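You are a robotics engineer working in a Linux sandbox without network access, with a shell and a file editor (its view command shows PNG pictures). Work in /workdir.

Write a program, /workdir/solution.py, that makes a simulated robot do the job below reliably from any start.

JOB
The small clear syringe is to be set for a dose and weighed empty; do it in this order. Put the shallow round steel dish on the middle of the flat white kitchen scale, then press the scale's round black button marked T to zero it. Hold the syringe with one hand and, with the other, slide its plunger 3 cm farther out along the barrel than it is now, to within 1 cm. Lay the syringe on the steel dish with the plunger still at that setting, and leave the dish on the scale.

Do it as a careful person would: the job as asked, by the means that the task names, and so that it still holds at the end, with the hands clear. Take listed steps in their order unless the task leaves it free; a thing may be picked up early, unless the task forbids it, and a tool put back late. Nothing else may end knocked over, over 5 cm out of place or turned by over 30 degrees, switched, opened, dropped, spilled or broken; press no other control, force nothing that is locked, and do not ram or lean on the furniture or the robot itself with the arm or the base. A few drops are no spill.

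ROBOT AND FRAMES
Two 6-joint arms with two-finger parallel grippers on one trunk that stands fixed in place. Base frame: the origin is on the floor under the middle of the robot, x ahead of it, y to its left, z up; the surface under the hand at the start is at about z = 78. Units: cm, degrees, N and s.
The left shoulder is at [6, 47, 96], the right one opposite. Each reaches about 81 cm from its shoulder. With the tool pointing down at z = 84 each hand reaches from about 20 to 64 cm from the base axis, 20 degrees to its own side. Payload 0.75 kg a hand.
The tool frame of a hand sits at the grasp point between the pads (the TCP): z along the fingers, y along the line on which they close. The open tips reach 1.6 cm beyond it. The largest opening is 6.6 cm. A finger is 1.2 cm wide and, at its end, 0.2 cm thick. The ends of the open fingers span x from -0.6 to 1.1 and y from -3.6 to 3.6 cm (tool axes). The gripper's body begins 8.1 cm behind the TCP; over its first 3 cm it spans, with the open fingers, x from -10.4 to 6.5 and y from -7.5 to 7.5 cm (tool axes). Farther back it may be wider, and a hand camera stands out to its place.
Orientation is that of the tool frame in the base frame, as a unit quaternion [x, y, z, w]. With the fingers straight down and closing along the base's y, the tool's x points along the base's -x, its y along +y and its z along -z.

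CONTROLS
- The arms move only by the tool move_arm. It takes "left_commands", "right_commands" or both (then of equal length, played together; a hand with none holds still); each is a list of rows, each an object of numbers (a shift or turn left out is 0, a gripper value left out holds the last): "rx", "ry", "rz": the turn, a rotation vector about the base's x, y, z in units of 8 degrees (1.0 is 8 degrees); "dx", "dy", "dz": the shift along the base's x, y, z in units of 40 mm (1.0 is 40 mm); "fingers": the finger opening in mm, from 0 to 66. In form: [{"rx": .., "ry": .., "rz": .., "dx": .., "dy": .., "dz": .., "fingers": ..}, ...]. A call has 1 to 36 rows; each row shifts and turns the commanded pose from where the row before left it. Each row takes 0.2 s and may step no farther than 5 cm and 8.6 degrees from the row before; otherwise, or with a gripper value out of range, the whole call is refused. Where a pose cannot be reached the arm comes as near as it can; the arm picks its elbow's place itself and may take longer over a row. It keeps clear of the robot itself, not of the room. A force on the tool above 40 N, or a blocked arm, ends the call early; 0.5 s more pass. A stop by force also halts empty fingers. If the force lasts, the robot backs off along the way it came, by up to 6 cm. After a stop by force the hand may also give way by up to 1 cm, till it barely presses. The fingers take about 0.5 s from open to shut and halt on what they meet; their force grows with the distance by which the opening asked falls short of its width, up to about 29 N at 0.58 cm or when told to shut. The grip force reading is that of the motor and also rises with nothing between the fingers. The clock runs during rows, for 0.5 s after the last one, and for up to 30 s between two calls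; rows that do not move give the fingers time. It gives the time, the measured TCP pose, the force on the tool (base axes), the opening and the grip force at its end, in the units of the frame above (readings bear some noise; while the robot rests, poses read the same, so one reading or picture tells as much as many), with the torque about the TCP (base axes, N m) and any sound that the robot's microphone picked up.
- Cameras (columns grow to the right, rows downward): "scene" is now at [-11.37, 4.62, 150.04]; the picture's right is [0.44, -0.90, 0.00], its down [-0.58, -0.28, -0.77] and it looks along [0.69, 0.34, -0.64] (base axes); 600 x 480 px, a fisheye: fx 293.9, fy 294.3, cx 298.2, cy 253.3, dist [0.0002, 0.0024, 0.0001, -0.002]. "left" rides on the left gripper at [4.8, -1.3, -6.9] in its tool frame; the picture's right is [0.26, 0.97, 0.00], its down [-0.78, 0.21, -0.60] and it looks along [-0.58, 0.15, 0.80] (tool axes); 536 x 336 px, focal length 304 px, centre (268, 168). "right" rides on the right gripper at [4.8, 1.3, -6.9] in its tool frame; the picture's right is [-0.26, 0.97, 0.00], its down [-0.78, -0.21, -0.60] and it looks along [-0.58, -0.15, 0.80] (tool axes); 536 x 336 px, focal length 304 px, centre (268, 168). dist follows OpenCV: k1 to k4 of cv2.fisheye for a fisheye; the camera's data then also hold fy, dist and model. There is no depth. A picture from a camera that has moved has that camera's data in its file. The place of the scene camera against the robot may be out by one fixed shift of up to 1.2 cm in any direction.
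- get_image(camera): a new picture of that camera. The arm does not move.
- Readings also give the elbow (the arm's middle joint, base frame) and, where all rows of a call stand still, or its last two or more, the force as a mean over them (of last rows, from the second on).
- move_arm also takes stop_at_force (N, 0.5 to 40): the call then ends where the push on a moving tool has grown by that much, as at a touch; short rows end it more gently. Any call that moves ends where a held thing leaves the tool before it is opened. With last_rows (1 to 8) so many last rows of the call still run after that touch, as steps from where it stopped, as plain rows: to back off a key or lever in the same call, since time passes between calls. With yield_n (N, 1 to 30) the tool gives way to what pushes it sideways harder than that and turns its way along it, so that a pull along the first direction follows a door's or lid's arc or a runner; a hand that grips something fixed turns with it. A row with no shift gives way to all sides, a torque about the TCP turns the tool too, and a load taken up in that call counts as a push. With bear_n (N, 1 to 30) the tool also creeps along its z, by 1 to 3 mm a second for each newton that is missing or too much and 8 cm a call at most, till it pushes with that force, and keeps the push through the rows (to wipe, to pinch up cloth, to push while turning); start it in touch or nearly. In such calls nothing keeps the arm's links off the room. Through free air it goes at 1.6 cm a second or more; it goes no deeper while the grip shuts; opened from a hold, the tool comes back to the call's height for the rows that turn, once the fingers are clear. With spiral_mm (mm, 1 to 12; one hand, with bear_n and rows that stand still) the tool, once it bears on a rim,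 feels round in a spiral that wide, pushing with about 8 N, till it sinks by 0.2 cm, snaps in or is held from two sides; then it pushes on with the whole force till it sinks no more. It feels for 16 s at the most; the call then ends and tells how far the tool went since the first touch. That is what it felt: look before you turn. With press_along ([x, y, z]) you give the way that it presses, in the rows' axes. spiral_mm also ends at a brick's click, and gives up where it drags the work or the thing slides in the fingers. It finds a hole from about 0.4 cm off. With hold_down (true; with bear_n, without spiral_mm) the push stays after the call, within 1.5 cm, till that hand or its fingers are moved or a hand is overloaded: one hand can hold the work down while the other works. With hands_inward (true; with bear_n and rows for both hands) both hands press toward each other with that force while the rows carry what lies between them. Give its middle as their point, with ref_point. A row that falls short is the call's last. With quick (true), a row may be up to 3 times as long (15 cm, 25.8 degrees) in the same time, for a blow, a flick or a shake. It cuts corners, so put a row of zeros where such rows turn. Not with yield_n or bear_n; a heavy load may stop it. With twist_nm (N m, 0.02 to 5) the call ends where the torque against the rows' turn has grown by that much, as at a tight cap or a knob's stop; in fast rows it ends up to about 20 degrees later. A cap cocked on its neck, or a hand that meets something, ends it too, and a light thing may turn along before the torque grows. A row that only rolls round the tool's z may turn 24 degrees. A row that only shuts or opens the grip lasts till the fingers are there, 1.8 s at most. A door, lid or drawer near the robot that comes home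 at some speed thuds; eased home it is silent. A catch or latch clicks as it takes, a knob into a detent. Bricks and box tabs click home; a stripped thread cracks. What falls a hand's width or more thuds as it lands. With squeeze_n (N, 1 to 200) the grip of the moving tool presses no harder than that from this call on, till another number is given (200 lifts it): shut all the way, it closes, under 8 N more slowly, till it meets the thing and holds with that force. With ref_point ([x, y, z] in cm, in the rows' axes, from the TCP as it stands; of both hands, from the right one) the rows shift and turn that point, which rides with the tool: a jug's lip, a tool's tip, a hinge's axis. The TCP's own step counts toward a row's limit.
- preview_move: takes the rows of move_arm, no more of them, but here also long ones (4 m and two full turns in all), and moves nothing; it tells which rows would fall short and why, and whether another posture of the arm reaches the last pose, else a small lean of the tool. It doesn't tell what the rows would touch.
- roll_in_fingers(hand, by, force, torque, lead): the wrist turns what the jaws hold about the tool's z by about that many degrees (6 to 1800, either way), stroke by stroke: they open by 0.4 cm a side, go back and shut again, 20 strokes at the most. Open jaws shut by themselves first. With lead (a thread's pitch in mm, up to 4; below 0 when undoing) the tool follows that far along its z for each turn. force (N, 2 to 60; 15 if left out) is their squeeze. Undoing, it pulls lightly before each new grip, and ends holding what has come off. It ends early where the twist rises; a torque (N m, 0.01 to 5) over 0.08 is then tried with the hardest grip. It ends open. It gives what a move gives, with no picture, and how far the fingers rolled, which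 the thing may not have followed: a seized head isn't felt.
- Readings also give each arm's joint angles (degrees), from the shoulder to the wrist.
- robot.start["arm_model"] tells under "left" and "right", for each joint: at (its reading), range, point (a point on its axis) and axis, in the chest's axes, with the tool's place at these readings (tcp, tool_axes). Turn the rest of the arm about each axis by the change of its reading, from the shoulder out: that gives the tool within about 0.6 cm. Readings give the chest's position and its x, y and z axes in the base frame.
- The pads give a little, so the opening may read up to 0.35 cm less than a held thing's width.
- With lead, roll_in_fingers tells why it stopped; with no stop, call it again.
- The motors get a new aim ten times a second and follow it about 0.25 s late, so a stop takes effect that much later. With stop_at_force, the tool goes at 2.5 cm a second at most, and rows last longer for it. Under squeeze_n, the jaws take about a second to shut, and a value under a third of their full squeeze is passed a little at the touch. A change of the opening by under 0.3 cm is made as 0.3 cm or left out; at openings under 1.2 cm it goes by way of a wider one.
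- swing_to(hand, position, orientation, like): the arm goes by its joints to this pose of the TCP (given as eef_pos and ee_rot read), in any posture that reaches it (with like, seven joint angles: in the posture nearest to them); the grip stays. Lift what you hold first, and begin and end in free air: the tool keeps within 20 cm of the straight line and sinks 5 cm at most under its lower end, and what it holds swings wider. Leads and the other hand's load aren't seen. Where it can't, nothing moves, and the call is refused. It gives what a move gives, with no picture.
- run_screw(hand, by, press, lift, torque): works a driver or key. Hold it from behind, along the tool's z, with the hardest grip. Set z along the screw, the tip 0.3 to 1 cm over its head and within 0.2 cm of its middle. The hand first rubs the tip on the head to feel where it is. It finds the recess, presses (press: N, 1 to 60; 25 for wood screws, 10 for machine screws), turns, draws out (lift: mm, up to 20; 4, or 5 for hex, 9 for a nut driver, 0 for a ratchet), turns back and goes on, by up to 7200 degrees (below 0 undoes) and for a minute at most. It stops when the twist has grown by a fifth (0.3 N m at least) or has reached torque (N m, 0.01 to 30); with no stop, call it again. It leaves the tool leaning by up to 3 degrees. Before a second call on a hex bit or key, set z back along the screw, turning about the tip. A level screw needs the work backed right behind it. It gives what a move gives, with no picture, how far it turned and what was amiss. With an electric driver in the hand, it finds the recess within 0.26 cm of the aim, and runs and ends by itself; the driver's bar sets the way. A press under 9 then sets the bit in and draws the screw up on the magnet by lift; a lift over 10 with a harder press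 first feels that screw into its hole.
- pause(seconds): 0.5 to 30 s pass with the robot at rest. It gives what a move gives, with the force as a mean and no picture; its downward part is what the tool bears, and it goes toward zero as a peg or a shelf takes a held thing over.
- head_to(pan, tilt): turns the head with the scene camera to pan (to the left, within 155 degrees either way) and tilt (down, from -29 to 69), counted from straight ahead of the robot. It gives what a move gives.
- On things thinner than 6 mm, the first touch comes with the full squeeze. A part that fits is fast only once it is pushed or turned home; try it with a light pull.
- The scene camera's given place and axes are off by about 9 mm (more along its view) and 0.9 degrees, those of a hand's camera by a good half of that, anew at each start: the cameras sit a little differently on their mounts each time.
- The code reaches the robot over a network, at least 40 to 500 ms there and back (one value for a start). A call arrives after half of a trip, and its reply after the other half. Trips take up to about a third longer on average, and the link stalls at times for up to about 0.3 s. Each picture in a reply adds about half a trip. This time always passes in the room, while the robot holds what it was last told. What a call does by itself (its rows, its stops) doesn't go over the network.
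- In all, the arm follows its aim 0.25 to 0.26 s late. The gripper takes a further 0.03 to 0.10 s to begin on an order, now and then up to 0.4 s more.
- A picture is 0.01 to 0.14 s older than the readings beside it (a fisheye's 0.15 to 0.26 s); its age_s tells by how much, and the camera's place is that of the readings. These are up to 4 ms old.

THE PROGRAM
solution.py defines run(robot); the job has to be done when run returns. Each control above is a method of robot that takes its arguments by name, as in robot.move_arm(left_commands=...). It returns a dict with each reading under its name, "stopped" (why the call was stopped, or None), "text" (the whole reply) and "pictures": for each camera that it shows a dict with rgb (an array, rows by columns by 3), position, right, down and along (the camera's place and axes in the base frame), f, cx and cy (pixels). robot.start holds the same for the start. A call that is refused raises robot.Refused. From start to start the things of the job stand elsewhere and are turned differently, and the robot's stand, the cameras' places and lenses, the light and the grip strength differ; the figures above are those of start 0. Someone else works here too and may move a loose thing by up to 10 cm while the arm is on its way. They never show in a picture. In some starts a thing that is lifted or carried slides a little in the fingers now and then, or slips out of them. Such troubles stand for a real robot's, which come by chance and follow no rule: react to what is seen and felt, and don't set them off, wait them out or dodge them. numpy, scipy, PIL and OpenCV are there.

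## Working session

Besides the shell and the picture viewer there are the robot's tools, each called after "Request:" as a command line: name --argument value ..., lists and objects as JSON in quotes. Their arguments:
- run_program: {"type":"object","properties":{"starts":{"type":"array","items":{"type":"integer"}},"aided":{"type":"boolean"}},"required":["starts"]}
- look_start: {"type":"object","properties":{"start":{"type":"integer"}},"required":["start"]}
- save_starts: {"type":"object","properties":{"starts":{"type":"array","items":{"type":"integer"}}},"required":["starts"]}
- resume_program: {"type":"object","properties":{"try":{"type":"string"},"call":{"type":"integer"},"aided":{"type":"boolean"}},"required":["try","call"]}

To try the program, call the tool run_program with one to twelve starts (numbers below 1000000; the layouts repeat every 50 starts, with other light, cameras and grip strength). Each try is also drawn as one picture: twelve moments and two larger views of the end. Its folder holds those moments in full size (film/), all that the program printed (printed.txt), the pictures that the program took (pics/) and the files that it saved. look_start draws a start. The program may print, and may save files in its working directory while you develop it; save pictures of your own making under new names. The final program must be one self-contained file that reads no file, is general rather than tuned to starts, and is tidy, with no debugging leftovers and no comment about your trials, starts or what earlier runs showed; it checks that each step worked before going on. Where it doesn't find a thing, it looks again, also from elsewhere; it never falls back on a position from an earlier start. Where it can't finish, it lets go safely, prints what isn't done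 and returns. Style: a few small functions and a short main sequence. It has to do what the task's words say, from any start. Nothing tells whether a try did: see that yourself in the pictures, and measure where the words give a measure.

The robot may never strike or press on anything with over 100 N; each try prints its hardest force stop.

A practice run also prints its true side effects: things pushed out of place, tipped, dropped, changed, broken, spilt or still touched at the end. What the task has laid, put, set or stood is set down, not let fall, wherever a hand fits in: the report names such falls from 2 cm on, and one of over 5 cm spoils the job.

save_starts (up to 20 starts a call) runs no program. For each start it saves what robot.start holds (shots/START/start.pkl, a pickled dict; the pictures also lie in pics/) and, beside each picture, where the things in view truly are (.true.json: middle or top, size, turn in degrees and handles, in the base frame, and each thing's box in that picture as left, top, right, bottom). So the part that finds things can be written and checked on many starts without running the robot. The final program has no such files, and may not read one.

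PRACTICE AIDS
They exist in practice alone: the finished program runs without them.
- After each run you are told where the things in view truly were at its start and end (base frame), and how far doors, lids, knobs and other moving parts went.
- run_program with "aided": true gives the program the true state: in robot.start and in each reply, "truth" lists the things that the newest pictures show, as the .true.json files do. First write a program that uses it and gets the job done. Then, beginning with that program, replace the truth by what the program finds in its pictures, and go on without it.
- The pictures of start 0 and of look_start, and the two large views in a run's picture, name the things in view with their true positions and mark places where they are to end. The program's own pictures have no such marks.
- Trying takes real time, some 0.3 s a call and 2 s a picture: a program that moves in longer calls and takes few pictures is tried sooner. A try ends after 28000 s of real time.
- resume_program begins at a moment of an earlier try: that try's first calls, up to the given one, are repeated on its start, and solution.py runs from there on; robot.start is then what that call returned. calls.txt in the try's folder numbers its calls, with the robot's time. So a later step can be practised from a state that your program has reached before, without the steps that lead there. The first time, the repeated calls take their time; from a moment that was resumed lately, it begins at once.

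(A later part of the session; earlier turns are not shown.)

View /workdir/v/a.png

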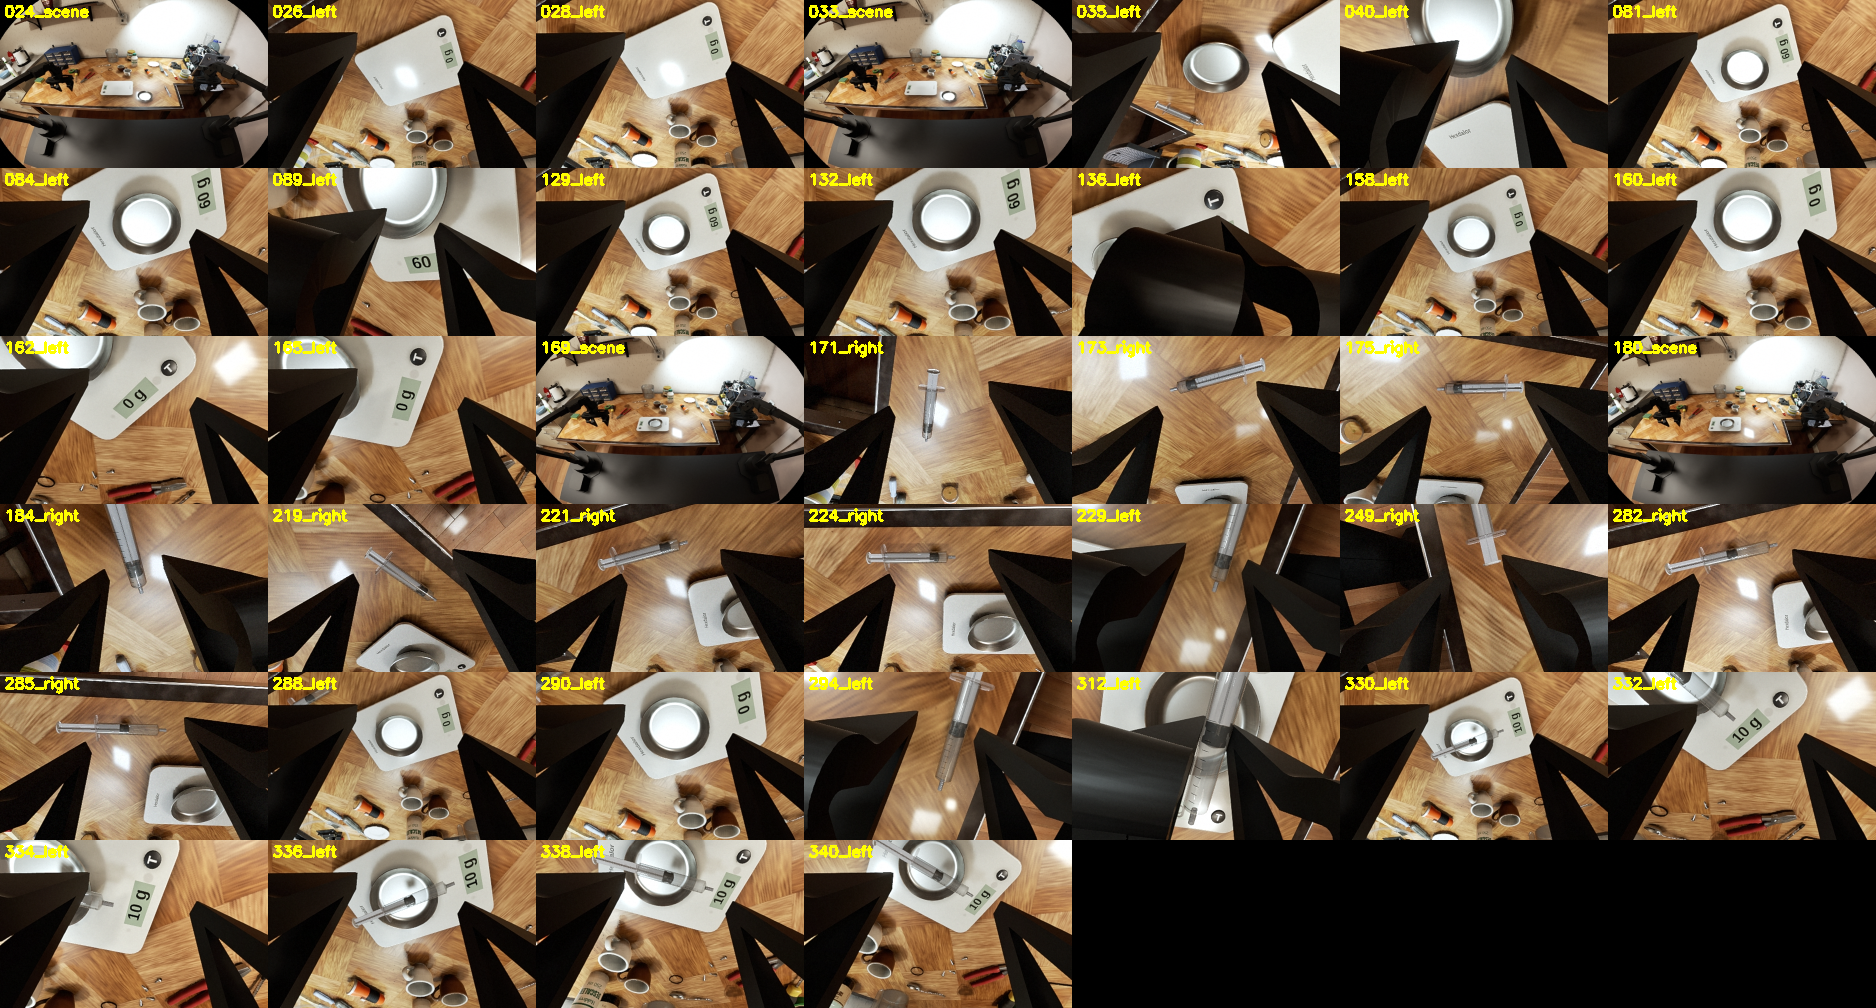

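View /workdir/v/b.png

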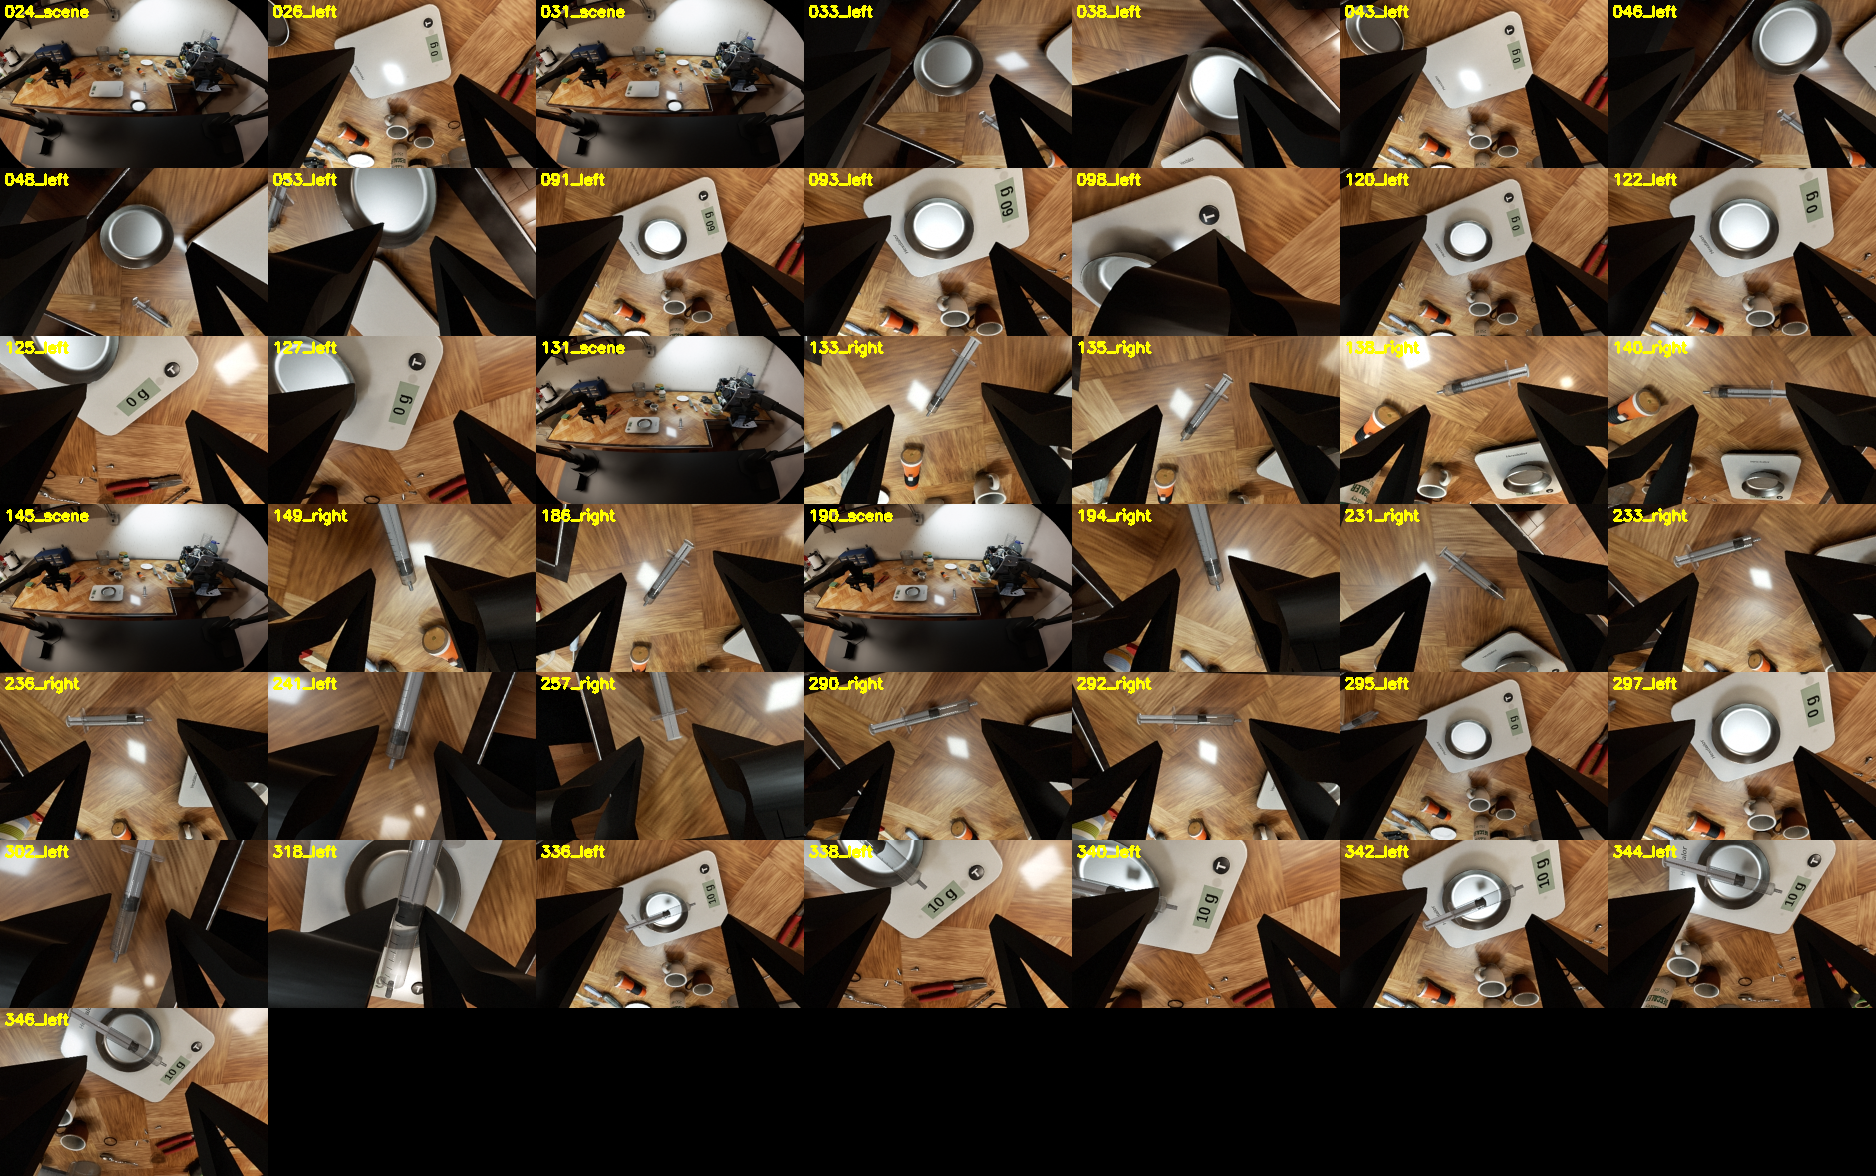

